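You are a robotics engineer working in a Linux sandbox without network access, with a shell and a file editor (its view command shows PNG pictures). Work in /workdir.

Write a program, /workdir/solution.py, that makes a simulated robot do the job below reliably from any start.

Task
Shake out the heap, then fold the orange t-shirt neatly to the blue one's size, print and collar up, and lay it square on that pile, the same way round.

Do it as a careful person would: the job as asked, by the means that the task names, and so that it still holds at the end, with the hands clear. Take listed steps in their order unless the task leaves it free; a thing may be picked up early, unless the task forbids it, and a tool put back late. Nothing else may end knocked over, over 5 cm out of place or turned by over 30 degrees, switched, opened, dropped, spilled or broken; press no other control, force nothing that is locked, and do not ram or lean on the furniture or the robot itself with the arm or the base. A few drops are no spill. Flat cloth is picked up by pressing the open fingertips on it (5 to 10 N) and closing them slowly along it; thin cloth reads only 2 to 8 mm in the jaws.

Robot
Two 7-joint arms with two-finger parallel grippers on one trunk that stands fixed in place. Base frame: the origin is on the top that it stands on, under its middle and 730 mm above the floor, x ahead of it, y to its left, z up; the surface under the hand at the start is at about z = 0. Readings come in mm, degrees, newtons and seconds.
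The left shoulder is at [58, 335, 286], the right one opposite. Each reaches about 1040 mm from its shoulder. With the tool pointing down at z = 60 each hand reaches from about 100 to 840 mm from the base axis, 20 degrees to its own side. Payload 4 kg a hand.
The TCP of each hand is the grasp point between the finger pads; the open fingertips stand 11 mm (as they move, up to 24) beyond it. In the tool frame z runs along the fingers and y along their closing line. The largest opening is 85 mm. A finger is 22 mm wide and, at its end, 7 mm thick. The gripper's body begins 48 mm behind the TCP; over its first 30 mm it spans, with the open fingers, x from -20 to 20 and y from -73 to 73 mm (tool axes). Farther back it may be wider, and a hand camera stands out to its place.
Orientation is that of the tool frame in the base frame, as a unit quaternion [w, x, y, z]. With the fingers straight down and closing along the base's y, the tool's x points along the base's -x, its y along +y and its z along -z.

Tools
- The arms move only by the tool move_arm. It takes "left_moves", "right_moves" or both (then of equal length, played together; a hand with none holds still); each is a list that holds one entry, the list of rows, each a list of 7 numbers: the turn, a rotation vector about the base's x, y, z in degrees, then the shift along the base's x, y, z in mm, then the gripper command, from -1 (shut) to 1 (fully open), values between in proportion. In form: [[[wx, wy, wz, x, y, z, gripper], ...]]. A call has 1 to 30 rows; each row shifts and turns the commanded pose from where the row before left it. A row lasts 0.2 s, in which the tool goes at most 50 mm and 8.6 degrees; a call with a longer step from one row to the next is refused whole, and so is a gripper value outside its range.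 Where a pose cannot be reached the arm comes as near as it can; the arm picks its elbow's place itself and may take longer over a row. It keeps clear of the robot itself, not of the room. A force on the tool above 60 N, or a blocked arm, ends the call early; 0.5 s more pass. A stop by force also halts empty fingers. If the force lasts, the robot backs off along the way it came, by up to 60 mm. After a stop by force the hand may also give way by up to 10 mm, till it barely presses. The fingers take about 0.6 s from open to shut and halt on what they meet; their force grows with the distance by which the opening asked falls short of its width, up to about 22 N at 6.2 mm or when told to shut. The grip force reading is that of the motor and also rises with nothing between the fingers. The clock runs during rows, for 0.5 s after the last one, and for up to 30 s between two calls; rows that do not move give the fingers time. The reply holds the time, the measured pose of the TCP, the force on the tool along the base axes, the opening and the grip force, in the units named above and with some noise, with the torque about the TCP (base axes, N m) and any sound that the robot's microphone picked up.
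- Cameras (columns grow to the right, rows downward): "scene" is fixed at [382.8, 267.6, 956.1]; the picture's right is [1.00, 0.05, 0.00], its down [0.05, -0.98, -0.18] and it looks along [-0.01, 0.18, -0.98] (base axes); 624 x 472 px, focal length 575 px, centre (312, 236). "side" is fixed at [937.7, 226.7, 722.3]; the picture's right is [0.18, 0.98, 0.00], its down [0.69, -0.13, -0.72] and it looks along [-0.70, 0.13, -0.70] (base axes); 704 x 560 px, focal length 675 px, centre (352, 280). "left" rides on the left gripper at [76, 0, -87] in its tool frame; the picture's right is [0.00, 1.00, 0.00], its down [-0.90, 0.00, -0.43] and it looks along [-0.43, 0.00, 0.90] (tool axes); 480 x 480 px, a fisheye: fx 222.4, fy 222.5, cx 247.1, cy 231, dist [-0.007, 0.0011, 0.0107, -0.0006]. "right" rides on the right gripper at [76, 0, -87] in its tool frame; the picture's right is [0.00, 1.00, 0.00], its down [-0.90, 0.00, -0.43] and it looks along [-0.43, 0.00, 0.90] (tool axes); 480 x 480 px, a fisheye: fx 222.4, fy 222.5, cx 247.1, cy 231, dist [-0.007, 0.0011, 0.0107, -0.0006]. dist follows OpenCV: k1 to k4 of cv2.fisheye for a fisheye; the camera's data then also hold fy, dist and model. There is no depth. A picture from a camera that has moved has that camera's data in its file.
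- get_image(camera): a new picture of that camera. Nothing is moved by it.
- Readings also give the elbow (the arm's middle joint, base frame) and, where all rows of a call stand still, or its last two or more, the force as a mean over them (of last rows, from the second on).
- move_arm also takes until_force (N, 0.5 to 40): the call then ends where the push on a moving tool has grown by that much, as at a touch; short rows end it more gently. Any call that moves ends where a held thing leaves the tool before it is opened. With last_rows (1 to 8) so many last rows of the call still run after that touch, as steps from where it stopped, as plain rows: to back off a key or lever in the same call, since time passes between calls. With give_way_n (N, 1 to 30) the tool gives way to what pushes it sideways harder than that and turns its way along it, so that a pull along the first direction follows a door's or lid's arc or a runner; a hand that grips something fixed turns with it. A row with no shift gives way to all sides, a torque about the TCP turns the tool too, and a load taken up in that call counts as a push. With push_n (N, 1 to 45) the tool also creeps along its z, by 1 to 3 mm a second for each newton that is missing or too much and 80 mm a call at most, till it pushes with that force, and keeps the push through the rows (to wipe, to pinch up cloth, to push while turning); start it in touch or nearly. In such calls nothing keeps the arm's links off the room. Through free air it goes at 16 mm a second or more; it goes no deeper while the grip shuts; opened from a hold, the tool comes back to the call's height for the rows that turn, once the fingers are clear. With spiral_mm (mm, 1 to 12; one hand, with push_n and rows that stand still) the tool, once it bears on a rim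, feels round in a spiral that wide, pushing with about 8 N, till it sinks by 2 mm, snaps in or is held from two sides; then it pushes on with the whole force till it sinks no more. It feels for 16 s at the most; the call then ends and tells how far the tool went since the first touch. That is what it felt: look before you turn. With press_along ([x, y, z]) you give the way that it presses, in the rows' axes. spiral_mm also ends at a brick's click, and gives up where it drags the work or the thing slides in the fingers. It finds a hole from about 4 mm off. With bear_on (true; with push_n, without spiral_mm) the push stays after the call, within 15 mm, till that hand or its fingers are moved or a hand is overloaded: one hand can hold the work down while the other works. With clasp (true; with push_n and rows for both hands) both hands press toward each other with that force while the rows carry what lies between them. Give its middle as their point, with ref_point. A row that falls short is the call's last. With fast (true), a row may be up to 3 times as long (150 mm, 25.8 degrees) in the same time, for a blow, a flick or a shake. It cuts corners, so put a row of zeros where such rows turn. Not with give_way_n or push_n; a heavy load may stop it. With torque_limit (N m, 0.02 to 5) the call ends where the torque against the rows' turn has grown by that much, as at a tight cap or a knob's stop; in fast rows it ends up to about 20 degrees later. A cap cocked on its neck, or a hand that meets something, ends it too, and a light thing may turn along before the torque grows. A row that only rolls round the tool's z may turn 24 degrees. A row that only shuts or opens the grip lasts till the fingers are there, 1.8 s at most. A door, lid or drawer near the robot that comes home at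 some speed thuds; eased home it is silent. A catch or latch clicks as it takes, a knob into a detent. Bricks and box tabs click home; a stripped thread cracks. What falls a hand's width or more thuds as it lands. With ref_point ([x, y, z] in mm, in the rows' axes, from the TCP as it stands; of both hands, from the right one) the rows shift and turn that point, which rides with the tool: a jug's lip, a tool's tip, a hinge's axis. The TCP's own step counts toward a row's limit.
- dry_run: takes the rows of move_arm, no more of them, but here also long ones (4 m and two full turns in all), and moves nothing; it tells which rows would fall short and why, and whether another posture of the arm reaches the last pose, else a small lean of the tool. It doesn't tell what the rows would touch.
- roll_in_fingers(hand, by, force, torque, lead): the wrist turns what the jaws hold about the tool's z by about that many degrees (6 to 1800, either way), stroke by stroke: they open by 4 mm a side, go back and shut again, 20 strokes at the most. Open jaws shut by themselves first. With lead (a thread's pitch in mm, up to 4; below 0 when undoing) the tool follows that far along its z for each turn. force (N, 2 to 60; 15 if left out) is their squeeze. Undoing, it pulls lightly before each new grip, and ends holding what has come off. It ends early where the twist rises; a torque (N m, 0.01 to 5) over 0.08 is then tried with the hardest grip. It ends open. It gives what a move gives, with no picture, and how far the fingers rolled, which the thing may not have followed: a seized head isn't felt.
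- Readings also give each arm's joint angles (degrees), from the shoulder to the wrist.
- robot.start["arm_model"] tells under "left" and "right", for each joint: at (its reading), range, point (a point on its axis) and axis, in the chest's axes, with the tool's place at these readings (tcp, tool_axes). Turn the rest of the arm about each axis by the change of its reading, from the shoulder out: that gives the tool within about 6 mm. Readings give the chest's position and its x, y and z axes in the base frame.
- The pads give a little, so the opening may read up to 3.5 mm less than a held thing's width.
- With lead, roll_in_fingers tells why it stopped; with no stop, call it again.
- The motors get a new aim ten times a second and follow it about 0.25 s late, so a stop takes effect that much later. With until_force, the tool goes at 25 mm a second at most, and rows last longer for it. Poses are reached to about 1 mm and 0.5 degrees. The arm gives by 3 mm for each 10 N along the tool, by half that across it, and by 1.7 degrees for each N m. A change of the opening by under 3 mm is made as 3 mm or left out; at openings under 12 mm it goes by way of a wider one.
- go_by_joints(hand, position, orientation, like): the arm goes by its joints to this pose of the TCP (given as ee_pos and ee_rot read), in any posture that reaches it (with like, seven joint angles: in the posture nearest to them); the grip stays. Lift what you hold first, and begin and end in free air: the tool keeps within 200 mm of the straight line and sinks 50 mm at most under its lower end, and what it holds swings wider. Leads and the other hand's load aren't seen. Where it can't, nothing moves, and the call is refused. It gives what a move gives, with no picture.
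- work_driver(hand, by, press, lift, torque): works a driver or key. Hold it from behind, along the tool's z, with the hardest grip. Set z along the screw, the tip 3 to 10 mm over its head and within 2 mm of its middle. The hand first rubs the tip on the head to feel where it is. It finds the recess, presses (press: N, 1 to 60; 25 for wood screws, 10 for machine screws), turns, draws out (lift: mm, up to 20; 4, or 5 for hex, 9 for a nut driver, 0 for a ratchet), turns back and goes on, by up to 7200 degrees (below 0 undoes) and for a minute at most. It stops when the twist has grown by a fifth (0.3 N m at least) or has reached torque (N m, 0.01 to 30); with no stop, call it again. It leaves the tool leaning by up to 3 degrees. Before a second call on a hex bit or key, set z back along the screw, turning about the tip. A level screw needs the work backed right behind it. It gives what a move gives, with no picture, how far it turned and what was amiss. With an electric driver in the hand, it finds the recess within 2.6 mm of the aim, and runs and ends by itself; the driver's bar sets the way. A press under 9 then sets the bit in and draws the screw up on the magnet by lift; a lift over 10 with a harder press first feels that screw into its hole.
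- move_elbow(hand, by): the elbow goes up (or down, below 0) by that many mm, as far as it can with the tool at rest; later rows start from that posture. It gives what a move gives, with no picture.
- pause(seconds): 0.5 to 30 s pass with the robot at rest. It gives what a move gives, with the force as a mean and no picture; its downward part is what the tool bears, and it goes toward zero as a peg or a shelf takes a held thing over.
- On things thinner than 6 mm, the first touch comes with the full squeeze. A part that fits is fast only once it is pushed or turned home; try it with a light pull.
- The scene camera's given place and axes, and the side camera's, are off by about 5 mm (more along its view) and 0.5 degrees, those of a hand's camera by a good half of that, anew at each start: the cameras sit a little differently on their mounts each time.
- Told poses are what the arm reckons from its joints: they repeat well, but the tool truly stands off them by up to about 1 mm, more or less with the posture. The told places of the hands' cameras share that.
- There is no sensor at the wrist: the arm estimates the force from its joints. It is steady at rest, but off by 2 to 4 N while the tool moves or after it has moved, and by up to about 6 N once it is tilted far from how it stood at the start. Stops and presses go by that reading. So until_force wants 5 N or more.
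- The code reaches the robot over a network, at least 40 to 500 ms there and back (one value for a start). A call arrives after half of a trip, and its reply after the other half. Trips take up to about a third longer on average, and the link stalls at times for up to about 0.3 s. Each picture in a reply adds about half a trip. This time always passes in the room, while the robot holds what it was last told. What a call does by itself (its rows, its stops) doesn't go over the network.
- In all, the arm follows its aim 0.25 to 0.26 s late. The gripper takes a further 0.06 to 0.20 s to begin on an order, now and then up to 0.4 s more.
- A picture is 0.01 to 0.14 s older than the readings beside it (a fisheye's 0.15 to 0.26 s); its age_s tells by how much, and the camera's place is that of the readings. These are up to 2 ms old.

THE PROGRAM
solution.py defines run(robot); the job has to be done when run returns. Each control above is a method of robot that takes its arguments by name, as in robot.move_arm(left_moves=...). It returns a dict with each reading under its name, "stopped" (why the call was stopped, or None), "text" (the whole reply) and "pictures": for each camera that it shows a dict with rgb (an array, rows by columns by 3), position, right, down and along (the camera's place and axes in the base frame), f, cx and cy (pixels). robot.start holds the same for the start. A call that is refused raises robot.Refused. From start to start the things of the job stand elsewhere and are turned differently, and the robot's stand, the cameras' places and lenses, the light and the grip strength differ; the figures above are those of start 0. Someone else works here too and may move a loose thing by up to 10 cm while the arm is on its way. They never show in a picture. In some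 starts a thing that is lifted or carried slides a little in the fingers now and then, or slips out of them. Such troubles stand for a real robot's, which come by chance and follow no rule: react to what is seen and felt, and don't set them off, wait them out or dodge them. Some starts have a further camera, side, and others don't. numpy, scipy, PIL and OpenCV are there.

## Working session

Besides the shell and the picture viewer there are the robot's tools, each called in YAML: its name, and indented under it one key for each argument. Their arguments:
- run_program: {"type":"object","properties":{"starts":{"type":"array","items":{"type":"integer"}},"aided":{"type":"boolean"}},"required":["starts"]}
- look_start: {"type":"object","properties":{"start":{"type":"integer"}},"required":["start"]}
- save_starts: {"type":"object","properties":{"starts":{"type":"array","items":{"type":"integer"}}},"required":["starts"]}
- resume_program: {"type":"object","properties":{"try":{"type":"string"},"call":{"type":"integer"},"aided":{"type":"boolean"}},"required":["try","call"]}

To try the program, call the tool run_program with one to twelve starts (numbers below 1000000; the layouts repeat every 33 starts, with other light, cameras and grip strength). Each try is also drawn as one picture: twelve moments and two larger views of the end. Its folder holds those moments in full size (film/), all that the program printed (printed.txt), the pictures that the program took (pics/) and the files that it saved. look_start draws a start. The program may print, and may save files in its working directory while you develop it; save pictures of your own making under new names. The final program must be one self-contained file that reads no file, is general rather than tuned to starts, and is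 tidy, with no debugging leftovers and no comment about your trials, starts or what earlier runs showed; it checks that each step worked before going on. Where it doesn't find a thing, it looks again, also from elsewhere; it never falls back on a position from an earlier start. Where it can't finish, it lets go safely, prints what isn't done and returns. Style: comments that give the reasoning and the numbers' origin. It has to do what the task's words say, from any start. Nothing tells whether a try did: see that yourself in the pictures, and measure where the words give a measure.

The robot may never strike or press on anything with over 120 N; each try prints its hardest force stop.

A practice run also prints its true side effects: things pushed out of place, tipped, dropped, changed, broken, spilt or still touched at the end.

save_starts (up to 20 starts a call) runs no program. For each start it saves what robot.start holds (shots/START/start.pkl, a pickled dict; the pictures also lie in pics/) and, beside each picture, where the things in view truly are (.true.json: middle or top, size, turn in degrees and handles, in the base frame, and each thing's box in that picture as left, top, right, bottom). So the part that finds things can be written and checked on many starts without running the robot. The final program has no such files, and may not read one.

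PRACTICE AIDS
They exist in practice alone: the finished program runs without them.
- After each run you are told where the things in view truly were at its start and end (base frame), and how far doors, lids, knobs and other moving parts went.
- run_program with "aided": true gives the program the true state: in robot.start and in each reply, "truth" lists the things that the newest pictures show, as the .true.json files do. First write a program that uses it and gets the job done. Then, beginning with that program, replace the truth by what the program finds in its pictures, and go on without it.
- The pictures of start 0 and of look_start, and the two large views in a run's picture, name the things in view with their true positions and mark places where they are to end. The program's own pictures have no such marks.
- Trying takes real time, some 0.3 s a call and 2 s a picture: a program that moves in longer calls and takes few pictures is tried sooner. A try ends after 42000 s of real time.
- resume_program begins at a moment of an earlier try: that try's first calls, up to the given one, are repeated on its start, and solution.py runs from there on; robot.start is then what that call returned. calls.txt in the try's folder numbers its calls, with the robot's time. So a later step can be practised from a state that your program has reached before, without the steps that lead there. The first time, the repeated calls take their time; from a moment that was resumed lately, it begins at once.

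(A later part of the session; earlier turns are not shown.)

```bash
cd /workdir; ls; wc -l src/*; cat build.sh; cat dev/variants.py; cat dev/exp.py; cat dev/tail.py
```

```text
build.sh
dev
pics
runs
shots
solution.py
src
start0
  159 src/a_geometry.py
  210 src/b_vision.py
  371 src/c_arms.py
  204 src/d_scene.py
  203 src/e_tracks.py
  489 src/f_job.py
 1636 total
cd /workdir; cat src/[a-f]_*.py > dev/lib.py
if [ "$1" = final ]; then cp dev/lib.py solution.py; else cat dev/lib.py dev/exp.py dev/tail.py dev/variants.py > solution.py; fi
LENIENT=True;CAP=9000;SNAP=False
_R=[(24,35,10,24,65,0),(24,60,25,24,70,0),(28,60,25,30,30,0),(36,45,15,34,60,0),(26,35,10,24,55,25),(22,60,25,18,70,0)]
VARIANTS={s:dict(RELS=[_R[(i+k*(1 if i<6 else -1))%6] for k in range(4)],EASES=[(0,2,5)[(i+i//6)%3]]*2) for i,s in enumerate([233,239,243,245,248,249,251,254,256,260,262,263])}


# ======================= experiments (development only) =======================
LENIENT=False
_fp=Job.find_packet
_fo=Scene.find_orange
def find_orange(self,*a):
    self.last=_fo(self,*a);return self.last
Scene.find_orange=find_orange
def fp(self,ground=0.):
    try: return _fp(self,ground)
    except Setback:
        v,m=self.scene.last
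        if not LENIENT or not ground: raise
        return Box(m,self.pile.axis)
Job.find_packet=fp
_mf=Job.misfit
def mf(self,p):
    r=_mf(self,p);say('MISFIT %.0f'%r);return min(r,22) if LENIENT else r
Job.misfit=mf
# ---- repeated releases and slides on the pile
RELS=[];EASES=[];COUNT=[0]
_st=Job.stack;_rel=Job.release
def release(self,plan):
    if not any(f.name=='lay_on_pile' for f in traceback.extract_stack()): return _rel(self,plan)
    COUNT[0]+=1;say('RELEASE',COUNT[0],RELEASE)
    for k,stride in enumerate((None,3,10,40)):
        if stride: self.arms.follow(plan[:,[k-4]],stride)
        if k<3:
            for h in HANDS:
                im=np.asarray(self.arms.robot.get_image(camera=h)['pictures'][h]['rgb'],np.uint8);cv2.imwrite(f'rel_{COUNT[0]}_{k}_{h}.png',im[...,::-1])
Job.release=release
def stack(self):
    global RELEASE,EASE
    if RELS: RELEASE=RELS[0]
    _st(self)
    def seen():
        p=self.find_packet(PILE_TOP)
        if angle_between(p.axis,self.pile.axis)>45: p=Box(p.mask,self.pile.axis)
        self.misfit(p);return p
    p=Box(self.scene.last[1],self.pile.axis)
    try:
        for k,EASE in enumerate(EASES):
            off=(0,0,0) if k or _mf(self,p)>16 else (12,-10,6)
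            say('SLIDE',EASE,off);self.square_up(p,np.r_[placed(off[:2],self.pile.centre,self.pile.axis),bearing(self.pile.axis)+off[2]]);p=seen()
    except NoRoom: pass
    try:
        for RELEASE in RELS[1:]:
            plans=np.array([stack_plans(p.centre,p.axis,p.size,self.pile,t) for t in TOUCHDOWNS]);plans[...,:CARRY,Z]+=PILE_TOP
            self.lay_on_pile(self.arms.easiest(plans,TOUCHDOWNS.max(1,keepdims=True)/12+STACK_LEANS[:,2]/8)[0]);p=seen()
    except Setback: self.let_go()
Job.stack=stack


# ======================= development only =======================
import os, sys, time, pickle, traceback
class Halt(BaseException): pass
def say(*a):
    with open('log.txt','a') as f: print(*a,file=f)
def ints(x): return str(np.rint(np.asarray(x,float)).astype(int).tolist()).replace(' ','')
class Spy:
    def __init__(s,r,cap):
        s.r=r;s.Refused=r.Refused;s.t0=time.time();s.cap=cap;s.n=0;s.T=s.B=None;s.t=0
        s.start=r.start if 'left_ee_pos' in r.start else r.pause(seconds=0.5)
    def note(s,tag,r):
        s.n+=1
        for t in r.get('truth') or []:
            if 'orange' in t['name']:s.T=t
            if 'blue t' in t['name']:s.B=t
        if 'time' not in r:return r
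        s.t=r['time'];st=[f.name for f in traceback.extract_stack() if f.name not in('note','follow','must_follow','move_arm','w')]
        say(s.n,'.'.join(st[-2:]),tag,'t',r['time'],'real %.0f'%(time.time()-s.t0),*['| %s z%.1f F%s w%s'%(ints(r[h+'_ee_pos'][:2]),r[h+'_ee_pos'][2],ints(r[h+'_ft_force']),r[h+'_opening']) for h in HANDS],(r['stopped'] or '')[:110])
        say('    #q',*[ints(r[h+'_joint angles']) for h in HANDS])
        for l in r['text'].split('\n'):
            if l and not l.startswith(('time','left_','right_','chest','left joints','right joints','stopped')): say('    !',l[:220])
        if s.T: say('    #T',ints(s.T['own_corners']),ints(s.T['neck']),{k:v for k,v in s.T.items() if k not in('own_corners','neck','name','box','corners','centre')})
        if time.time()-s.t0>s.cap: raise Halt()
        return r
    def move_arm(s,**k): return s.note('[%d]'%len(k['left_moves'][0]),s.r.move_arm(**k))
    def pause(s,**k): return s.note('',s.r.pause(**k))
    def get_image(s,**k): return s.note('',s.r.get_image(**k))
    def go_by_joints(s,**k):
        try: return s.note(k['hand']+ints(k['like']),s.r.go_by_joints(**k))
        except s.Refused as e: say('    ! refused',str(e)[:200]);raise
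def hook(owner,name,after=None,before=None):
    f=getattr(owner,name)
    def w(*a,**k):
        if before: before(*a,**k)
        r=f(*a,**k)
        if after: after(r,*a,**k)
        return r
    setattr(owner,name,w)
def why(a,plans,k):
    P=a.rated(plans[k][None],True)[0][0];P=np.concatenate([a.aim[:,None],P],1);n=P.shape[1];t=np.arange(0,n-.99,1/3)
    Q=np.stack([[np.interp(t,range(n),P[h,:,j]) for j in range(7)] for h in(0,1)]).transpose(0,2,1);B=[];o={}
    for h in(0,1):
        q=within_reach(h,Q[h]);ax,w,e=posture(h,q);b=balls(h,ax,w,e,q[:,6]);B.append(b);sp=length(w-SHOULDERS[h]);be=angle_between(w-e,ax[...,2]);hi=np.cross(ax[...,2],w-e)
        ro=q[:,3]-azimuth(h,q[:,:2]);ro+=wrap(np.degrees(np.arctan2(-dot(hi,ax[...,0]),dot(hi,ax[...,1])))-ro);pi=(q[:,2]<8)*(q[:,6]>40);le=length(q[:,LEAN])
        for nm,v in dict(far=excess(sp,FARTHEST+3,5),near=excess(-sp,3-NEAREST,8),bend=excess(be,MOST_BEND+1,3),straight=excess(-be,-22,14),roll=excess(abs(ro),145,8),lean=excess(le,0,35)+excess(le*pi,20,6),uneven=excess(abs(dot(q[:,LEAN]-Q[h][:,LEAN],ax[:,XY,1]))*pi,0,1.5),
            fixed=excess(-gap(b[:,LOWER],BALL_RADII[LOWER],FIXED_BALLS[:,XYZ],FIXED_BALLS[:,3]),-40,9),own=excess(-gap(b[:,HAND],BALL_RADII[HAND],b[:,UPPER],BALL_RADII[UPPER]),-30,11),obst=excess(-clearance(b,a.obstacles),-8,2.3)).items():o['LR'[h]+nm]=v
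    o['arms']=excess(-gap(B[0],BALL_RADII,B[1],BALL_RADII),-70,15)
    say('   why',*['%s %.0f@%.1f'%(k,v.max(),t[v.argmax()]-1) for k,v in o.items() if v.max()>1.5])
_run=run
def run(robot):
    G=globals();n=int(os.getcwd().split('start')[-1].split('_')[0]) if 'start' in os.getcwd() else 0
    v=VARIANTS.get(n,{});G.update(v);say('variant',v);spy=Spy(robot,CAP);e=Arms.easiest
    def easy(a,plans,extra=0.,*more):
        who=[f.name for f in traceback.extract_stack() if f.name not in('easy','best_site','make_fold','w','slide','tow')][-1];c=a.rated(plans,True)[1] if who!='look' or MOCK else 0
        try:r=e(a,plans,extra,*more)
        except NoRoom: say('plan',who,'- NO%.0f'%np.min(c));why(a,plans,np.unravel_index(c.argmin(),c.shape)) if MOCK else 0;raise
        if who!='look' or MOCK: say('plan',who,ints(r[1]),'%.0f/%.0f'%(c[r[1]],(c+extra)[r[1]]))
        if MOCK and c[r[1]]>4: why(a,plans,r[1])
        return r
    Arms.easiest=easy;MOCK='mock' in os.getcwd()
    def shot(views,sc,*a,**k):
        pickle.dump(dict(views=[(v.camera,v.layers['clear']>0) for v in views],T=spy.T,B=spy.B,table=np.packbits(sc.table),t=spy.t),open('look_%03d.pkl'%spy.n,'wb'))
        if sc.pile and spy.B: say('pile',spy.n,ints(sc.pile.size),'off',ints(local(sc.pile.centre,np.array(spy.B['centre'][:2]),toward(spy.B['yaw']+90))),'%.1f'%wrap(bearing(sc.pile.axis)-spy.B['yaw']-90))
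    hook(Scene,'photograph',shot)
    def room(j,cloth,plans,*a):
        c=j.arms.rated(plans)[1];k=np.unravel_index(c.argmin(),c.shape);say('room: strain %.0f cramped %.0f key %.0f'%(c[k],j.cramped(plans)[k],j.arms.rated(plans[...,KEY_STEPS,:])[1].min()));why(j.arms,plans,k)
    hook(Job,'make_room',before=room)
    hook(Cloth,'__init__',lambda r,c,*a:say('cloth',spy.n,'overlap %.3f'%c.overlap,'flat',c.flat(),'up',c.print_up,ints(c.origin),ints(bearing(c.axis)),'hems',len(c.hems())))
    hook(Box,'__init__',lambda r,b,*a:sys._getframe(3).f_code.co_name!='photograph' and say('box',spy.n,ints(b.centre),ints(bearing(b.axis)),ints(b.size),'out %.0f full %.2f'%(b.sticks_out,b.fullness)))
    hook(Setback,'__init__',lambda r,s,*a:say('SETBACK',*a))
    hook(Job,'misfit',lambda r,j,b:say('RESULT misfit %.0f off'%r,ints(local(b.centre,j.pile.centre,j.pile.axis)),'turn %.0f'%wrap(bearing(b.axis)-bearing(j.pile.axis)),ints(b.size),'out %.0f full %.2f'%(b.sticks_out,b.fullness)))
    def snap(*a,**k):
        for c in('side','scene'):
            try: spy.get_image(camera=c)
            except robot.Refused: pass
    if SNAP:
        late=lambda *a,**k:any(f.name in('stack',) for f in traceback.extract_stack()) and snap()
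        hook(Job,'carry',late);hook(Job,'pinch',late);hook(Job,'release',late);hook(Job,'fold',snap)
    try:_run(spy)
    except Halt: say('HALT')
    except Exception: say(traceback.format_exc())
    say('END t',spy.t,spy.T,spy.B)
```

```bash
cd /workdir; cat src/f_job.py
```

```text
# ---------------------------------------------------------------- the job

# How far the shirt hangs under the fingertips when held by one tip, by both sleeves, by the hem.
HANG_BY_TIP, HANG_BY_SLEEVES, HANG_BY_HEM = 480.0, 305.0, SHIRT_LENGTH - BITE
SLEEVE_SPAN = 2 * (CUFF_TOP[0] - 5)
ONE_HANDED = 5.0
EASE = 2.0
TIME_LIMIT = 1200.0


class Job:
    def __init__(self, robot):
        self.arms = Arms(robot)
        self.scene = Scene(robot, self.arms)
        self.shirt_at = MIDDLE
        self.pile = None
        # Where pinches have missed and where the collar has been laid; the same step there would end the same.
        self.missed = self.laid = np.empty((0, 2))

    # ------------------------------------------------------------ gripping and letting go

    def touch_down(self, plan):
        """Play a plan up to its touch; returns how much higher than planned each hand is."""
        arms, hands = self.arms, np.flatnonzero(pinching_hands(plan))
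        near, touch = plan[:, TOUCH].copy(), plan[:, TOUCH]
        near[hands, Z] += PILE_TOP + 6  # from here on slowly, in case the pile was pushed under the hand
        arms.must_follow(arms.approach(track(plan[:, HOVER], near)), (TRAVEL, TRAVEL, 30), fast=True)
        if max(map(arms.twisted, hands)) > 70:  # such an arm would run into its joints' ends later on
            arms.must_follow(plan[:, [HOVER]])
            for hand in hands:
                arms.settle(hand, altered(plan[hand, HOVER], z=200))
            arms.must_follow(track(plan[:, HOVER], near), 30)
        idle = [arms.read(hand, "ft_force")[Z] for hand in (0, 1)]
        for _ in range(2):  # the force is only estimated, so a first stop may be a false one
            if arms.follow(track(touch), 5, until_force=14) or (arms.aim - touch)[hands, Z].max() < 12:
                break
        for _ in range(5):
            # Each hand ends where its force says, whatever the cloth under it turned out to be.
            goal = arms.aim.copy()
            for hand in hands:
                force = arms.read(hand, "ft_force")[Z] - idle[hand]
                above = goal[hand, Z] - touch[hand, Z]
                goal[hand, Z] += -min(above, 8) if force < 3 and above > 2 else (force - PRESS) * GIVE
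            if np.abs(goal - arms.aim).max() < 1.3:
                break
            arms.must_follow(track(goal), 4)
        if (goal - touch)[hands, Z].max() > 16:
            raise Setback("the fingers came down on something else than the shirt")
        return (goal[:, Z] - touch[:, Z]).clip(-4, None)

    def pinch(self, plan):
        """Play a plan up to its shut jaws, and check that they hold cloth."""
        self.missed = np.vstack([self.missed, plan[pinching_hands(plan), TOUCH, XY]])
        higher = self.touch_down(plan)
        self.arms.must_follow(track(altered(plan[:, SHUT], z=plan[:, SHUT, Z] + higher)), 3.5)
        self.check_grip()
        self.missed = self.missed[:0]

    def check_grip(self):
        if not all(self.arms.holds(hand) for hand in (0, 1) if self.arms.aim[hand, WIDTH] == 0):
            raise Setback("the fingers hold no cloth")

    def carry(self, plan, stride=48, fast=False):
        self.arms.must_follow(plan, stride, fast)
        self.check_grip()

    def release(self, plan):
        """Play the three steps that follow the last hold in every track."""
        if not self.arms.follow(plan[:, -3:], (3, 10, 40)):
            self.let_go()

    def shake(self, way):
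        top = self.arms.aim
        low = top.copy()
        low[top[:, WIDTH] == 0, XYZ] += [*(30 * way), -100]
        self.carry(track(low, top, top, low, top, top), 110, fast=True)

    def stretch(self, span):
        """Draw the hands apart till the cloth is taut or they are that far apart."""
        arms = self.arms
        line = arms.aim[0, XY] - arms.aim[1, XY]
        apart = np.array([unit(line), -unit(line)])
        if span > length(line) + 6:
            if not arms.follow(track(altered(arms.aim, shift=apart * (span - length(line)) / 2)), 5, until_force=6):
                arms.follow(track(altered(arms.aim, shift=-apart * 6)))
            self.check_grip()

    def slide(self, plans, routes, cost=0.0, ease=0.0):
        """Slide the shirt by the easiest of plans [hands, route]; returns where its route ends."""
        plan, (_, route) = self.arms.easiest(plans, cost)
        plan[:, CARRY:-1, Z] += self.touch_down(plan)[:, None] + ease * pinching_hands(plan)[:, None]
        self.arms.must_follow(plan[:, CARRY:], [20] * (len(routes[route]) - 1) + [45])
        self.shirt_at = routes[route, -1, XY]
        return routes[route, -1]

    def let_go(self):
        """Put down whatever is held on the free table, open the jaws and raise the hands."""
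        arms = self.arms
        holding = [hand for hand in (0, 1) if arms.holds(hand) and arms.aim[hand, Z] > 150]
        with contextlib.suppress(NoRoom):
            if len(holding) == 1:
                arms.follow(self.trail_plan(holding[0])[0][:, 1:-3])
            elif holding:
                (spot, *_), _ = self.scene.sites(150 * toward(np.arange(0, 360, 45)), 1)
                over = altered(arms.aim, shift=spot - arms.aim[:, XY].mean(0))
                arms.follow(track(over, pose(over[:, XY], BOARD_TOP + 20, over[:, HEADING])))
        if holding:
            self.shirt_at = arms.aim[holding, XY].mean(0)
        with contextlib.suppress(NoRoom):
            free = altered(arms.aim, z=arms.aim[:, Z] + 12, width=JAWS)
            arms.follow(track(free, altered(free, z=np.maximum(free[:, Z], 160))), (3, 40))

    # ------------------------------------------------------------ shaking out

    def trail_plan(self, hand):
        """A plan that lays the cloth in one hand out in a line whose far end the other hand reaches."""
        def plans_at(ends, ways):
            heading = azimuth(hand, ends) + wrap(bearing(ways) + 90 - azimuth(hand, ends), 180)
            own = track(*lay_poses(self.arms.aim[hand], heading, ends, ways, HANG_BY_TIP, wipe=10))
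            # The far end comes to lie up to 50 mm to either side.
            tips = [placed((side, -HANG_BY_TIP - 10), ends, ways) for side in (-50, 50)]
            second = np.stack([both(hand, own[:, -4:-3], track(*pinch_poses(tip, ways))) for tip in tips])
            girth = 50 * right_of(ways)[:, None]
            cost = self.arms.rated(second)[1].clip(0, 40).mean(0) / 2 + 1 + ways[:, 1] * (1 if hand else -1)
            return (both(hand, own, PARKED[1 - hand])[None],
                    cost + self.scene.snagging(own[:, 1:3, XY] - girth, own[:, 1:3, XY] + girth))

        shape = covering([(0, 0), (70, -130), (80, -300), (50, -HANG_BY_TIP - 30),
                          (-50, -HANG_BY_TIP - 30), (-80, -300), (-70, -130)])
        return self.scene.best_site(shape, np.where(shape[:, 1] < -200, 20, 0), plans_at)

    def lift_off_pile(self, mask):
        """Take the shirt where both fingers stand on top of the pile, so that they don't push it."""
        middle = MAP_XY.reshape(-1, 2)[depth_inside(mask & self.scene.blue).argmax()]
        ways = toward(np.arange(0, 180, 30))
        self.pinch(self.arms.easiest(alone(track(*pinch_poses(middle - 12 * ways, ways, 1, ground=PILE_TOP + 3))))[0])
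        self.carry(track(altered(self.arms.aim, z=PARKED[:, Z])))
        self.let_go()

    def trail_out(self, tips, outward, cost=0.0):
        """Lift the cloth by one of its tips, shake it and trail it out.

        Returns the hand, which still holds, and the cloth's far tip with its outward direction.
        """
        cost = cost + self.scene.crowding((tips + 15 * outward)[:, None], 10)
        cost = cost + 6 * (length(tips[:, None] - self.missed) < 40).sum(-1)
        reach = np.array([length(tips - shoulder[XY]) / 1000 for shoulder in SHOULDERS])
        plan, (hand, _, _) = self.arms.easiest(alone(tip_tracks(tips, outward)), cost + SKEW_COSTS[:, None] + reach[:, None])
        self.pinch(plan)
        plan, way = self.trail_plan(hand)
        self.carry(plan[:, :2], 60, fast=True)
        self.shake(way)
        self.carry(plan[:, 2:-3])
        held = self.arms.aim[hand, XY]
        self.shirt_at = held - way * HANG_BY_TIP / 2
        views = self.scene.look(held - way * 0.8 * HANG_BY_TIP, [1 - hand])
        mask = agreed(views, "orange", CLOTH_EDGE, self.scene.table)
        if area(mask) < 80 ** 2:
            raise Setback("the shirt is not where it was trailed out")
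        tips, outward, _ = Cloth(views, mask, CLOTH_EDGE).tips()
        far = length(tips - held).argmax()
        return hand, tips[far], outward[far]

    def lay_out(self, plan, way, span):
        """Pinch, lift the cloth in both hands, stretch and shake it, and lay it down."""
        self.pinch(plan)
        line = unit(plan[0, HANGING, XY] - plan[1, HANGING, XY])
        apart = np.array([[line], [-line]]) / 2

        def as_held(steps):
            spans = [length(q[0, XY] - q[1, XY]) for q in (self.arms.aim, plan[:, HANGING])]
            return altered(steps, shift=apart * min(spans[0] - spans[1], 0))

        self.carry(np.concatenate([plan[:, [LIFTED]], as_held(plan[:, [HANGING]])], 1), 60, fast=True)
        self.stretch(span)
        self.shake(way)
        rest = as_held(plan[:, TOUCHDOWN:])
        self.shirt_at = rest[:, [0, -4], XY].mean((0, 1))
        self.carry(rest[:, :-3], (40, 36, 22))
        self.release(rest)

    def spread(self, pinches, cost):
        """Stretch the shirt between two far corners and lay it down; returns them and the way it was laid."""
        grips = pinches[self.arms.easiest(pinches, cost)[1]]

        def plans_at(ends, ways):
            lines = right_of(ways) * np.where(ways[:, :1] > 0, -1, 1)
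            plans = pair_plans(grips, ends, ways, lines, SLEEVE_SPAN, HANG_BY_SLEEVES, wipe=10)
            hems = ends - ways * (HANG_BY_SLEEVES + 10)
            second = both(0, *(track(*pinch_poses(hems + side * lines * HEM_CORNER[0], ways)) for side in (1, -1)))
            hanging = plans[:, :, HANGING:TOUCHDOWN + 1, XY]
            return plans[None], self.arms.rated(second)[1] + self.scene.snagging(hanging[:, 0], hanging[:, 1])

        top = SLEEVE_SPAN / 2
        shape = covering([(top, 0), (ARMPIT[0], -80), (HEM_CORNER[0], -HANG_BY_SLEEVES - 30),
                          (-HEM_CORNER[0], -HANG_BY_SLEEVES - 30), (-ARMPIT[0], -80), (-top, 0)])
        plan, way = self.scene.best_site(shape, np.where(shape[:, 1] < -200, 15, 0), plans_at)
        self.lay_out(plan, way, SLEEVE_SPAN + 40)
        return plan[:, LAID, XY], way

    def spread_heap(self, cloth):
        """Find two far corners of the cloth by trailing it out, and spread it by them."""
        tips, outward, bluntness = cloth.tips()
        hand, tip, outward = self.trail_out(tips, outward, 60 * bluntness - 50 * length(tips - cloth.centre) / length(tips - cloth.centre).max())
        # From a sleeve or a hem corner the far tip is 470 mm or more away.
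        if length(tip - self.arms.aim[hand, XY]) < 440:
            self.let_go()
            hand, tip, outward = self.trail_out(tip[None], outward[None])
        return self.spread(both(hand, self.arms.aim[hand], tip_tracks(tip, outward)), SKEW_COSTS)

    def spread_again(self, cloth, held, way):
        """Held by a sleeve and a hem corner, the shirt trails its other sleeve farthest.

        That sleeve lies nearer to the hem corner, so the farther of the two is the first sleeve.
        """
        tips, outward, _ = cloth.tips()
        trailing = (tips @ way).argmin()
        first = length(tips - held[length(held - tips[trailing]).argmax()]).argmin()
        one, other = (tip_tracks(tips[k], outward[k]) for k in sorted((trailing, first), key=lambda k: -tips[k, 1]))
        crossed = np.array([0, 1])[:, None, None]
        return self.spread(either_way(one[:, None], other), np.add.outer(SKEW_COSTS, SKEW_COSTS) + crossed)

    def least_strain(self, plans, extra=0.0):
        """The strain of the easiest of plans [choice, site] at each site."""
        return (self.arms.rated(plans[..., KEY_STEPS, :])[1] + self.cramped(plans) + extra).min(0)

    def side_strain(self, origins, axes, side):
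        hem, cuff = (flap_track(origins, axes, side, self.pile.size[0] / 2, point, point)
                     for point in ((HEM_CORNER[0] + 10, 10), CUFF_TOP))
        in_turn = np.maximum(self.least_strain(alone(hem)), self.least_strain(alone(cuff)))
        return np.minimum(self.least_strain(either_way(hem, cuff)), in_turn + ONE_HANDED)

    def folding_strain(self, origins, axes):
        """How awkward the three folds are for shirts that lie at these places.

        The stiffer the folds have made the shirt, the better it slides to where
        there is room; so the strain of the later ones counts less.
        """
        def eased(cost, scale):
            return scale * np.log1p(cost / scale)

        first, second = np.sort([self.side_strain(origins, axes, side) for side in (1, -1)], 0)
        width, packet_length = self.pile.size
        last = self.least_strain(cross_fold_plans(origins + axes * SHIRT_LENGTH, -axes, width / 2, packet_length))
        return eased(2 * first, 25) + eased(second, 3) + eased(last, 3)

    def lay_by_hem(self, cloth, corners, inward):
        """Take the hem by its corners and lay the shirt flat, print down, where it can be folded."""
        pinches = either_way(hem_track(*corners, inward), hem_track(*corners[::-1], inward))
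        if (self.arms.rated(pinches)[1] + self.cramped(pinches)).min() > MOST_STRAIN - 2:
            cloth.origin, cloth.axis = corners.mean(0), inward
            self.make_room(cloth, pinches)
            return None, None
        # The same face stays up if each hand keeps to its side of the shirt's axis.
        sides = np.sign((pinches[:, 0, SHUT, XY] - pinches[:, 1, SHUT, XY]) @ right_of(inward)) * (-1 if cloth.print_up else 1)
        span = 2 * (HEM_CORNER[0] - CORNER_INSET)

        def plans_at(origins, axes):
            plans = [pair_plans(grips, origins + axes * BITE, -axes, side * right_of(axes), span, HANG_BY_HEM, wipe)
                     for wipe in (WIPE, 15) for grips, side in zip(pinches, sides)]
            hanging = [placed([(side * CUFF_LOW[0], SHIRT_LENGTH + DRAG)], origins[:, None], axes[:, None]) for side in (1, -1)]
            cost = self.folding_strain(origins, axes) + self.scene.snagging(*hanging)
            cost = cost + excess(80 - length((origins + axes * SHIRT_LENGTH)[:, None] - self.laid), 0, 30).sum(-1)
            if not cloth.print_up:  # it may only be covered, and then the hem has to be taken once more
                ends = [placed((side * (HEM_CORNER[0] + 5), -15), origins, axes) for side in (1, -1)]
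                again = either_way(hem_track(*ends, axes), hem_track(*ends[::-1], axes))
                cost = cost + (self.arms.rated(again)[1].min(0) - 4).clip(0, 8)
            return np.array(plans), np.add.outer((0, 0, 5, 5), cost)

        shape = covering(SHIRT)
        margin = np.interp(np.abs(shape[:, 0]), (ARMPIT[0], CUFF_LOW[0], CUFF_TOP[0]), (20, -10, -50))
        plan, axis = self.scene.best_site(shape, margin, plans_at)
        self.laid = np.vstack([self.laid, plan[:, LAID, XY].mean(0) + axis * HANG_BY_HEM])
        self.lay_out(plan, -axis, length(plan[0, HANGING, XY] - plan[1, HANGING, XY]))
        return None, axis

    def shake_out(self):
        """Work on the shirt till it has been laid flat with its print down."""
        held = collar_way = None
        hem_lays = 0
        while self.arms.reading["time"] < TIME_LIMIT:
            cloth = self.scene.find_cloth(self.shirt_at)
            self.shirt_at = cloth.centre
            self.pile = self.pile or self.scene.pile or self.scene.find_pile()
            if cloth.flat() and not cloth.print_up and collar_way is not None:
                return cloth
            if area(cloth.mask & self.scene.blue) > 0.4 * area(cloth.mask):
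                self.lift_off_pile(cloth.mask)
                continue
            # The steps that the cloth offers, the most useful first. A tangle that three
            # layings by the hem have not undone sits in the hem itself.
            steps = [(self.lay_by_hem, cloth, *hem) for hem in cloth.hems()[:1] if hem_lays < 3 or cloth.flat() and hem_lays < 6]
            if held is not None and not steps:
                steps.append((self.spread_again, cloth, held, collar_way))
            for step, *arguments in steps + [(self.spread_heap, cloth)]:
                before = self.arms.reading
                try:
                    held, collar_way = step(*arguments)
                    hem_lays = hem_lays + (0.5 if collar_way is None else 1) if step == self.lay_by_hem else 0
                    break
                except NoRoom:
                    if self.arms.reading is not before or step == self.spread_heap:
                        raise
        raise Stuck("the shirt is not folded, and the time is up")

    # ------------------------------------------------------------ folding

    def cramped(self, plans):
        """A cost for plans that pinch at the table's very edge or against a thing on it."""
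        return (self.scene.crowding(plans[..., [TOUCH], XY], 35) * pinching_hands(plans)).max(-1)

    def make_room(self, cloth, plans, cost=0.0):
        """Slide the shirt, as little as will do, to where the arms can play one of the plans."""
        middle = (0, SHIRT_LENGTH / 2)
        start = np.r_[placed(middle, cloth.origin, cloth.axis), bearing(cloth.axis)]
        shape = local(resampled(outline(cloth.mask), 25), start[XY], cloth.axis)

        def routes_to(origins, axes):
            moves = np.c_[origins - start[XY], wrap(bearing(axes) - start[2])]
            return start + moves[:, None] * np.linspace(0, 1, 5)[:, None]

        def effort(routes):
            return length((routes[:, -1] - start) / (40, 40, 12))

        def cost_at(origins, axes):
            routes = routes_to(origins, axes)
            moved = moved_plans(plans, start, routes[:, -1])
            ease = self.arms.rated(moved)[1] + self.cramped(moved)
            ease = (ease + 4 * np.maximum(ease - MOST_STRAIN / 2, 0) + cost).reshape(len(moved), -1).min(1)
            blocked = excess(self.scene.least_room(shape, start) - self.scene.room_along(shape, routes), 0, 2)
            return ease + blocked + effort(routes)

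        shifts = np.vstack([[0, 0], *(radius * toward(np.arange(0, 360, 45)) for radius in (50, 120, 220))])
        goals = np.empty((0, 5))
        for turns in ((0, -25, 25, -55, 55, -90, 90), (-130, 130, -170, 170)):
            origins, axes, crowding = self.scene.good_sites(shape, 15, cost_at, start[XY] + np.tile(shifts, (len(turns), 1)),
                                                            toward(start[2] + np.repeat(turns, len(shifts))))
            goals = np.vstack([goals, np.c_[origins, axes, cost_at(origins, axes) + crowding]])
            if goals[:, 4].min() < 2 * MOST_STRAIN:
                break
        origins, axes, costs = goals[:, :2], goals[:, 2:4], goals[:, 4]
        if costs.min() > 6 * MOST_STRAIN or effort(routes_to(origins, axes))[costs.argmin()] < 0.2:
            raise NoRoom("the table has no place for the next step")
        # Under one hand the cloth buckles much sooner, so two take it as much of the way as they can.
        shares = np.array([1, 0.7, 0.4])
        routes = np.concatenate([start + share * (routes_to(origins, axes) - start) for share in shares])
        slides = np.concatenate([either_way(*(slide_track(routes, 3, (0, along)) for along in (-110, 110))),
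                                 alone(slide_track(routes, 3))])
        left_to_one = np.maximum.outer((0, 0, 1, 1), 1 - shares) + np.outer((0, 0, 1, 1), 1 - shares)
        costs = costs + 3 * left_to_one[..., None] * effort(routes_to(origins, axes))
        goal = self.slide(slides, routes, (costs + 4 * (shares < 1)[:, None]).reshape(len(slides), -1))
        cloth.axis = toward(goal[2])
        cloth.origin = goal[XY] - placed(middle, 0, cloth.axis)

    def make_fold(self, cloth, plans, cost=0.0):
        """Make the easiest of the folds, or else make room for it; tells whether it was made."""
        if (self.arms.rated(plans)[1] + self.cramped(plans)).min() > MOST_STRAIN:
            self.make_room(cloth, plans, cost)
            return False
        plan, _ = self.arms.easiest(plans, cost + self.cramped(plans))
        self.pinch(plan)
        self.carry(plan[:, CARRY:-3], 24)
        self.release(plan)
        return True

    def fold_side(self, cloth, side, first):
        """Fold in whatever lies beyond the pile's width, and keep the cloth's patch, origin and axis up to date."""
        crease = self.pile.size[0] / 2
        hem_home = None
        for _ in range(6):
            cells = local(MAP_XY[cloth.mask], cloth.origin, cloth.axis) * (side, 1)
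            out, along = cells.T
            hem = (out > crease + 12) & (along < 100)
            # With the hem still out, a folded sleeve leaves the side lying aslant.
            sleeve = (out > crease + (50 if hem.any() else 25)) & (along > ARMPIT[1] - 20)
            points = []
            if sleeve.any():
                tip = along[sleeve & (out > out[sleeve].max() - 25)].mean()
                points.append(2 * [(np.percentile(out[np.abs(along - tip) < 10], 99.5), tip)])
            if hem.any():
                corner = along[hem][(out - along)[hem].argmax()] + CORNER_INSET
                point = (np.percentile(out[np.abs(along - corner) < 10], 99.5), corner)
                hem_home = hem_home or point
                points.append([point, hem_home])
            if not points:
                return
            insets = np.array([0, SLEEVE_INSET][:1 + sleeve.any()])
            main = np.array([flap_track(cloth.origin, cloth.axis, side, crease, *points[0], inset) for inset in insets])
            others = [flap_track(cloth.origin, cloth.axis, side, crease, *pair) for pair in points[1:]]
            plans = np.concatenate([alone(main), *(either_way(main, other) for other in others)])
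            self.make_fold(cloth, plans, np.add.outer(ONE_HANDED * (np.arange(len(plans)) < 2), insets / 6))
            _, cloth.mask = self.scene.find_orange(self.shirt_at, 2 * CLOTH_EDGE)
            unfolded = (np.abs(SHIRT_RIM[:, 0]) < crease - 15) | (ON_BODY & (SHIRT_RIM[:, 0] * side < 0) & first)
            cloth.origin, cloth.axis = matched(cloth.origin, cloth.axis, cKDTree(outline(cloth.mask)), unfolded)
        raise Setback("a side does not stay folded")

    def fold(self, cloth):
        """Fold the flat shirt to the pile's size, which brings the print up."""
        freer = min((1, -1), key=lambda side: self.side_strain(cloth.origin, cloth.axis, side))
        for side in (freer, -freer):
            self.fold_side(cloth, side, side == freer)
        for _ in range(7):
            strip = Box(cloth.mask, cloth.axis)
            cloth.origin, cloth.axis = strip.point(0, -0.5), strip.axis
            (shoulders, width), (hem, _) = strip.section(0.38), strip.section(-0.38)
            inward = unit(hem - shoulders)
            plans = cross_fold_plans(shoulders - inward * 0.12 * strip.size[1], inward, np.clip(width / 2, 80, 100), self.pile.size[1])
            if self.make_fold(cloth, plans):
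                self.shirt_at = strip.point(0, -0.25)
                return
            _, cloth.mask = self.scene.find_orange(self.shirt_at, 2 * CLOTH_EDGE)
        raise Setback("the arms have no room for the last fold")

    # ------------------------------------------------------------ stacking

    def find_packet(self, ground=0.0):
        """The folded shirt, which has to be neat."""
        z = ground + 3 * CLOTH_EDGE
        views, mask = self.scene.find_orange(self.shirt_at, z)
        packet = find_folded(views, "orange", z, mask)
        if not packet or packet.sticks_out > 15 or np.abs(packet.size - self.pile.size).max() > 25:
            raise Setback("the shirt is not folded neatly")
        return packet

    def slide_packet(self, packet):
        """Slide the packet to where both hands can take it, or as far toward that as one hand can."""
        shape, start = resampled(packet.shape(), 25), np.r_[packet.centre, bearing(packet.axis)]

        def cost_at(centres, axes):
            effort = length(np.c_[centres - packet.centre, angle_between(axes, packet.axis)] / (100, 100, 40))
            return effort + 2 * self.least_strain(stack_plans(centres, axes, packet.size, self.pile, TOUCHDOWNS[0]))

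        centres, axes, crowding = self.scene.good_sites(shape, 60, cost_at, *self.scene.sites(shape, 3, 60))
        routes, cost = self.scene.routes(shape, start, np.c_[centres, bearing(axes)], cost_at(centres, axes) + crowding)
        self.slide(alone(slide_track(routes, PACKET_LAYERS - 1)), routes, cost)

    def lay_on_pile(self, plan):
        self.pinch(plan)
        self.carry(plan[:, CARRY:-7], 30)
        # A brisk turn at the pile's far edge swings the fold outward just as it comes down.
        self.carry(plan[:, -7:-3], (45, 40, 20, 14))
        self.release(plan)
        self.shirt_at = self.pile.centre

    def misfit(self, packet):
        """How far the packet's corners lie from the pile's edges."""
        return np.abs(local(packet.corners(), self.pile.centre, self.pile.axis) - self.pile.shape()).max()

    def square_up(self, packet, goal):
        start = np.r_[packet.centre, bearing(packet.axis)]
        routes = track(start, np.r_[goal[XY], start[2] + wrap(goal[2] - start[2])])[None]
        self.slide(alone(slide_track(routes, PACKET_LAYERS, ground=PILE_TOP)), routes, ease=EASE)

    def stack(self):
        for most_strain in np.linspace(9, 2 * MOST_STRAIN, 5):
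            packet = self.find_packet()
            self.pile = self.scene.find_pile()
            plans = np.array([stack_plans(packet.centre, packet.axis, packet.size, self.pile, touchdown)
                              for touchdown in TOUCHDOWNS])
            with contextlib.suppress(NoRoom):
                plan, _ = self.arms.easiest(plans, TOUCHDOWNS.max(1, keepdims=True) / 12 + STACK_LEANS[:, 2] / 8,
                                            max(most_strain, MOST_STRAIN))
                if strain(plan[:, :CARRY], self.arms.obstacles) + self.cramped(plan) < most_strain:
                    break
            self.slide_packet(packet)
        else:
            raise Setback("the hands have no room to take the folded shirt")
        self.lay_on_pile(plan)
        if self.misfit(self.find_packet(PILE_TOP)) > 23:
            raise Setback("the folded shirt does not lie square on the pile")

    def finish(self):
        self.shirt_at = self.scene.survey()
        while True:
            try:
                self.fold(self.shake_out())
                return self.stack()
            except Setback as setback:
                print(f"Starting over: {setback}.")
                self.let_go()


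def run(robot):
    job = Job(robot)
    try:
        job.finish()
    except Stuck as reason:
        job.let_go()
        print(f"Not done: {reason}.")
```

```bash
cd /workdir; cat src/e_tracks.py
```

```text
# ---------------------------------------------------------------- the hands' tracks

# A pinch sets one finger this far inside the cloth's edge and the other just outside it.
BITE = 34.0
LAYER = 1.3  # one layer of the cloth under a fingertip
GIVE = 0.3  # the arm yields this many mm for each N along the tool
PRESS = 7.0
TOE = 1.5


def pinch_poses(edge, inward, layers=2, bite=BITE, splay=UPRIGHT, ground=0.0):
    """Above an edge, on it, and shut on it.

    The hand moves inward as the jaws close, so the inner finger stands still and
    the outer one gathers the edge: the rest of the cloth stays where it lies.
    """
    width = 5 * round(bite / 5) + 10
    z = ground + layers * LAYER - PRESS * GIVE + corner_drop(splay)
    # Lean so that the outer finger, which has no cloth under it, comes near the table too.
    step = max(layers * LAYER - TOE, 0)
    lean = splay + inward * np.degrees(step / width)
    heading = bearing(inward) + 90
    middle = edge + inward * (bite - width / 2)
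    return [pose(middle, ground + 120, heading, lean, width), pose(middle, z - step / 2 - shortening(width), heading, lean, width),
            pose(middle + inward * (width / 2 - 2), z - step / 2 + 0.3, heading, lean)]


# A tip can be pinched from somewhat aside too, where the arm has no room for more.
SKEWS = np.array([0, -30, 30, -60, 60, -90, 90])
SKEW_COSTS = np.abs(SKEWS / 25)


def tip_tracks(tips, outward):
    return np.array([track(*pinch_poses(tips - outward * abs(skew) / 5, -toward(bearing(outward) + skew), 3)) for skew in SKEWS])


def lay_poses(grip, heading, end, way, hang, wipe):
    """From a grip up till the cloth hangs free, then down a slope that trails it out behind the hand.

    The slope is flatter than 45 degrees, so the cloth is dragged a little, which
    turns its lowest edge backward and pulls it straight.
    """
    return [altered(grip, z=min(0.75 * hang, 330)),
            pose(end - way * hang, min(hang + 110, 540), heading),
            pose(end - way * (hang + DRAG), hang + 20, heading),
            pose(end - way * 70, 75, heading),
            *release_poses(end, way, 20, heading, wipe=wipe)]


DRAG = 60
LIFTED, HANGING, TOUCHDOWN, LAID = CARRY, CARRY + 1, CARRY + 2, CARRY + 4
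WIPE = 40


def release_poses(end, way, z, heading, lean=UPRIGHT, width=35, wipe=WIPE):
    """Down, open while going on, and away.

    Going on, the rear finger wipes the pinched edge over, so that it falls flat.
    """
    return [pose(end, z, heading, lean), pose(end + way * 10, z - 3, heading, lean, width),
            pose(end + way * wipe, z - 6, heading, lean, width), pose(end + way * 1.3 * wipe, z + 90, heading, lean, JAWS)]


def pair_plans(grips, ends, ways, lines, span, hang, wipe=WIPE):
    """Plans that take cloth with both hands and lay it along ways, the left hand at +line, the right at -line."""
    before = wrap(bearing(grips[0, SHUT, XY] - grips[1, SHUT, XY]) - 90)
    turn = wrap(bearing(lines) - 90) - before  # the way round in which the arms don't cross
    return np.stack([track(*grip, *lay_poses(grip[SHUT], grip[SHUT, HEADING] + turn, ends + side * lines * span / 2,
                                             ways, hang, wipe)) for grip, side in zip(grips, (1, -1))], -3)


CORNER_INSET = 15.0  # half a finger's width and the cameras' error


def hem_track(corner, other, inward):
    """The jaws have to close along the shirt; pinched aslant, the hem stays rolled up."""
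    return track(*pinch_poses(corner + unit(other - corner) * CORNER_INSET, inward))


KEY_STEPS = [HOVER, TOUCH, SHUT, -2, -1]  # enough of a fold to judge it by
ROUNDING = 10.0  # cloth that a fold's round bend takes up beyond a sharp crease


def fold_track(edge, inward, travel, layers, z, bite=BITE, splay=UPRIGHT, wipe=WIPE, aside=0.0):
    """Take an edge and lay it down 'travel' farther in, on an arc too flat to drag the rest along."""
    grip = pinch_poses(edge, inward, layers, bite, splay)
    heading = grip[SHUT][..., HEADING]
    reach = max(travel / 2 - bite, 5)
    arc = [pose(placed((aside * a / np.pi, travel / 2 - reach * np.cos(a)), edge, inward),
                z * a / np.pi + (ARC if layers > 2 else 0.55 * reach + 20) * np.sin(a), heading, splay) for a in np.radians([45, 90, 135])]
    end, way = placed((aside, travel / 2 + reach), edge, inward), placed((np.sign(aside) * SLANT, 1), 0, inward)
    return track(*grip, *arc, *release_poses(end, way, z, heading, splay, wipe=wipe))


ARC = 50.0
STRETCH = 6.0
PILE_SLANT = 0.1
SLANT = 0.15
SPREAD = 6.0
def flap_track(origin, axis, side, half_width, point, home, inset=0.0):
    """Fold a point (out, along) of a side's edge to the mirror image of its home, where it first lay.

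    The hem end is made narrower, so that the collar end covers it after the last fold.
    """
    at_hem = point[1] < ARMPIT[1] / 2
    crease = half_width - (10 if at_hem else 4)
    move = np.subtract((2 * crease + ROUNDING - home[0], home[1]), point)
    inward = placed(unit(move) * (side, 1), 0, axis)
    return fold_track(placed(np.multiply(point, (side, 1)), origin, axis) + inset * inward, inward,
                      length(move) - 2 * inset, 2, 22 if at_hem else 28, wipe=WIPE if at_hem else SLEEVE_WIPE)


# Where a thing is in the way at a sleeve's tip, the sleeve is pinched this much farther in.
SLEEVE_INSET = 25.0
SLEEVE_WIPE = 10.0


# The collar's ends stand out, so the shoulders beside them are taken with a deeper bite.
SHOULDER_BITE = 45.0
# Hands that work side by side lean apart by this much, and may both lean one way besides.
SPLAY = 14.0
COMMON_LEANS = (0, -SPLAY, SPLAY)


def cross_fold_plans(collar, inward, half_width, packet_length):
    """Both hands fold the strip's collar end over its hem end. They take it where the sides lie on it."""
    # The collar's tips end the strip, 8 mm beyond the shoulders.
    return np.concatenate([
        either_way(*(fold_track(placed((side * (half_width - 20), 8), collar, inward), inward, 2 * (packet_length + 6), 4, 36,
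                                SHOULDER_BITE, right_of(inward) * (lean - side * SPLAY), aside=side * SPREAD) for side in (1, -1)))
        for lean in COMMON_LEANS])


PACKET_LAYERS = 8
# The packet is held this far from its fold, which is 30 mm inside the edge of its shorter hem half.
HOLD = 147.0
# Where the two hands are, from the pile's far edge, when the hanging packet starts down. Beyond the edge
# is best, for then the packet is drawn straight; but one hand may not reach that far.
TOUCHDOWNS = np.array([(-45, -45), (-45, -20), (-35, 0), (-25, 20), (-10, 35), (5, 50), (20, 65)])
TOUCHDOWNS = np.vstack([TOUCHDOWNS, TOUCHDOWNS[1:, ::-1]])
# The hands' lean aside at the packet and at the pile, and forward where the pile lies close to an arm's column.
STACK_LEANS = np.array(list(itertools.product(COMMON_LEANS, COMMON_LEANS, (0, 30))))
LAY_BACK = 25.0
RELEASE = (24, 35, 10, 24, 65, 0)


def stack_plans(centres, axes, size, pile, touchdown):
    """Both hands lift the packet by its open end and lay it on the pile, fold first.

    Shoulders and hem are held together, so no fold can open.
    """
    half_span, bite = min(size[0], pile.size[0]) / 2 - 23, np.clip(size[1] - 10 - HOLD, 50, 75)
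    lines, across = right_of(axes), right_of(pile.axis)  # toward the left hand
    before = wrap(bearing(lines) - 90) + 90
    turn = wrap(bearing(across) - 90) + 90 - before  # the way round in which the arms don't cross
    folds, goal = centres - axes * size[1] / 2, pile.centre - pile.axis * (size[1] / 2 - 5)
    hang = PILE_TOP + HOLD + 12  # the round fold stretches as it hangs
    taut = half_span + STRETCH
    narrowed = np.sqrt(taut ** 2 - np.ptp(touchdown) ** 2 / 4)

    def hand_track(hand, first_lean, last_lean, forward):
        side, start = (1, -1)[hand], touchdown[hand]
        LAY_LOW, width, shift, wipe_z, LAY_WIPE, tilt = (24, 35, 10, 20, 30, 0) if forward else RELEASE
        grip = pinch_poses(folds + axes * (HOLD + bite) + side * half_span * lines, -axes, PACKET_LAYERS, bite,
                           lines * (first_lean - side * SPLAY))
        carried = []
        for share in np.linspace(0, 1, 4):
            line, heading = toward(before + share * turn), grip[SHUT][..., HEADING] + share * turn
            middle = (1 - share) * (folds + 50 * axes) + share * (goal + (touchdown.mean() + 90) * pile.axis)
            lean = line * ((1 - share) * first_lean + share * last_lean - side * SPLAY) + share * (forward - LAY_BACK) * pile.axis
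            carried.append(pose(middle + side * (half_span + share * STRETCH) * line, hang + 30, heading, lean))
        slope = [(narrowed, start, hang + 20), (narrowed, max(start + 5, 10), hang - 26), (taut, HOLD - 25, PILE_TOP + LAY_LOW + 16)]
        carried += [pose(placed((side * s, t), goal, pile.axis), z, heading, lean) for s, t, z in slope]
        end = within_reach(hand, pose(placed((side * taut, HOLD), goal, pile.axis), PILE_TOP + LAY_LOW, heading,
                                      lean + (LAY_BACK + tilt) * pile.axis))
        # In a leant hand one of the opening fingers sinks; the front one may, once it is past the pile.
        sinks = width / 2 * finger_axis(end)[..., XY] @ pile.axis
        wipe = LAY_WIPE * placed((side * PILE_SLANT, 1), 0, pile.axis)
        return track(*grip, *carried, end, altered(end, PILE_TOP + (LAY_LOW + wipe_z) / 2 + np.abs(sinks), width, shift * pile.axis),
                     altered(end, PILE_TOP + wipe_z + np.maximum(sinks, 0), width, wipe),
                     altered(end, end[..., Z] + 50, max(width, JAWS), wipe - 0.7 * forward * pile.axis))

    return np.array([both(0, hand_track(0, *leans), hand_track(1, *leans)) for leans in STACK_LEANS])


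def slide_track(routes, layers, at=(0, 0), ground=0.0):
    """Press with wide open jaws on a point of the cloth and slide that along routes [..., step, (x, y, bearing)]."""
    steps = pose(placed(at, routes[..., XY], toward(routes[..., 2])),
                 ground + layers * LAYER - PRESS * GIVE - shortening(85), routes[..., 2], width=85)
    first, last = steps[..., :1, :], steps[..., -1:, :]
    return np.concatenate([altered(first, z=ground + 120), first, steps, altered(last, z=ground + 120)], -2)


def moved_plans(plans, start, goals):
    """Plans [goal, ...] for cloth that has been slid from start to goals, each (x, y, bearing)."""
    goals = goals.reshape((-1,) + (1,) * (plans.ndim - 1) + (3,))
    old, new = toward(start[2]), toward(goals[..., 2])
    moved = pose(placed(local(plans[..., XY], start[XY], old), goals[..., XY], new), plans[..., Z],
                 plans[..., HEADING] + goals[..., 2] - start[2], placed(local(plans[..., LEAN], 0, old), 0, new),
                 plans[..., WIDTH])
    return np.where(pinching_hands(plans)[..., None, None], moved, plans)
```

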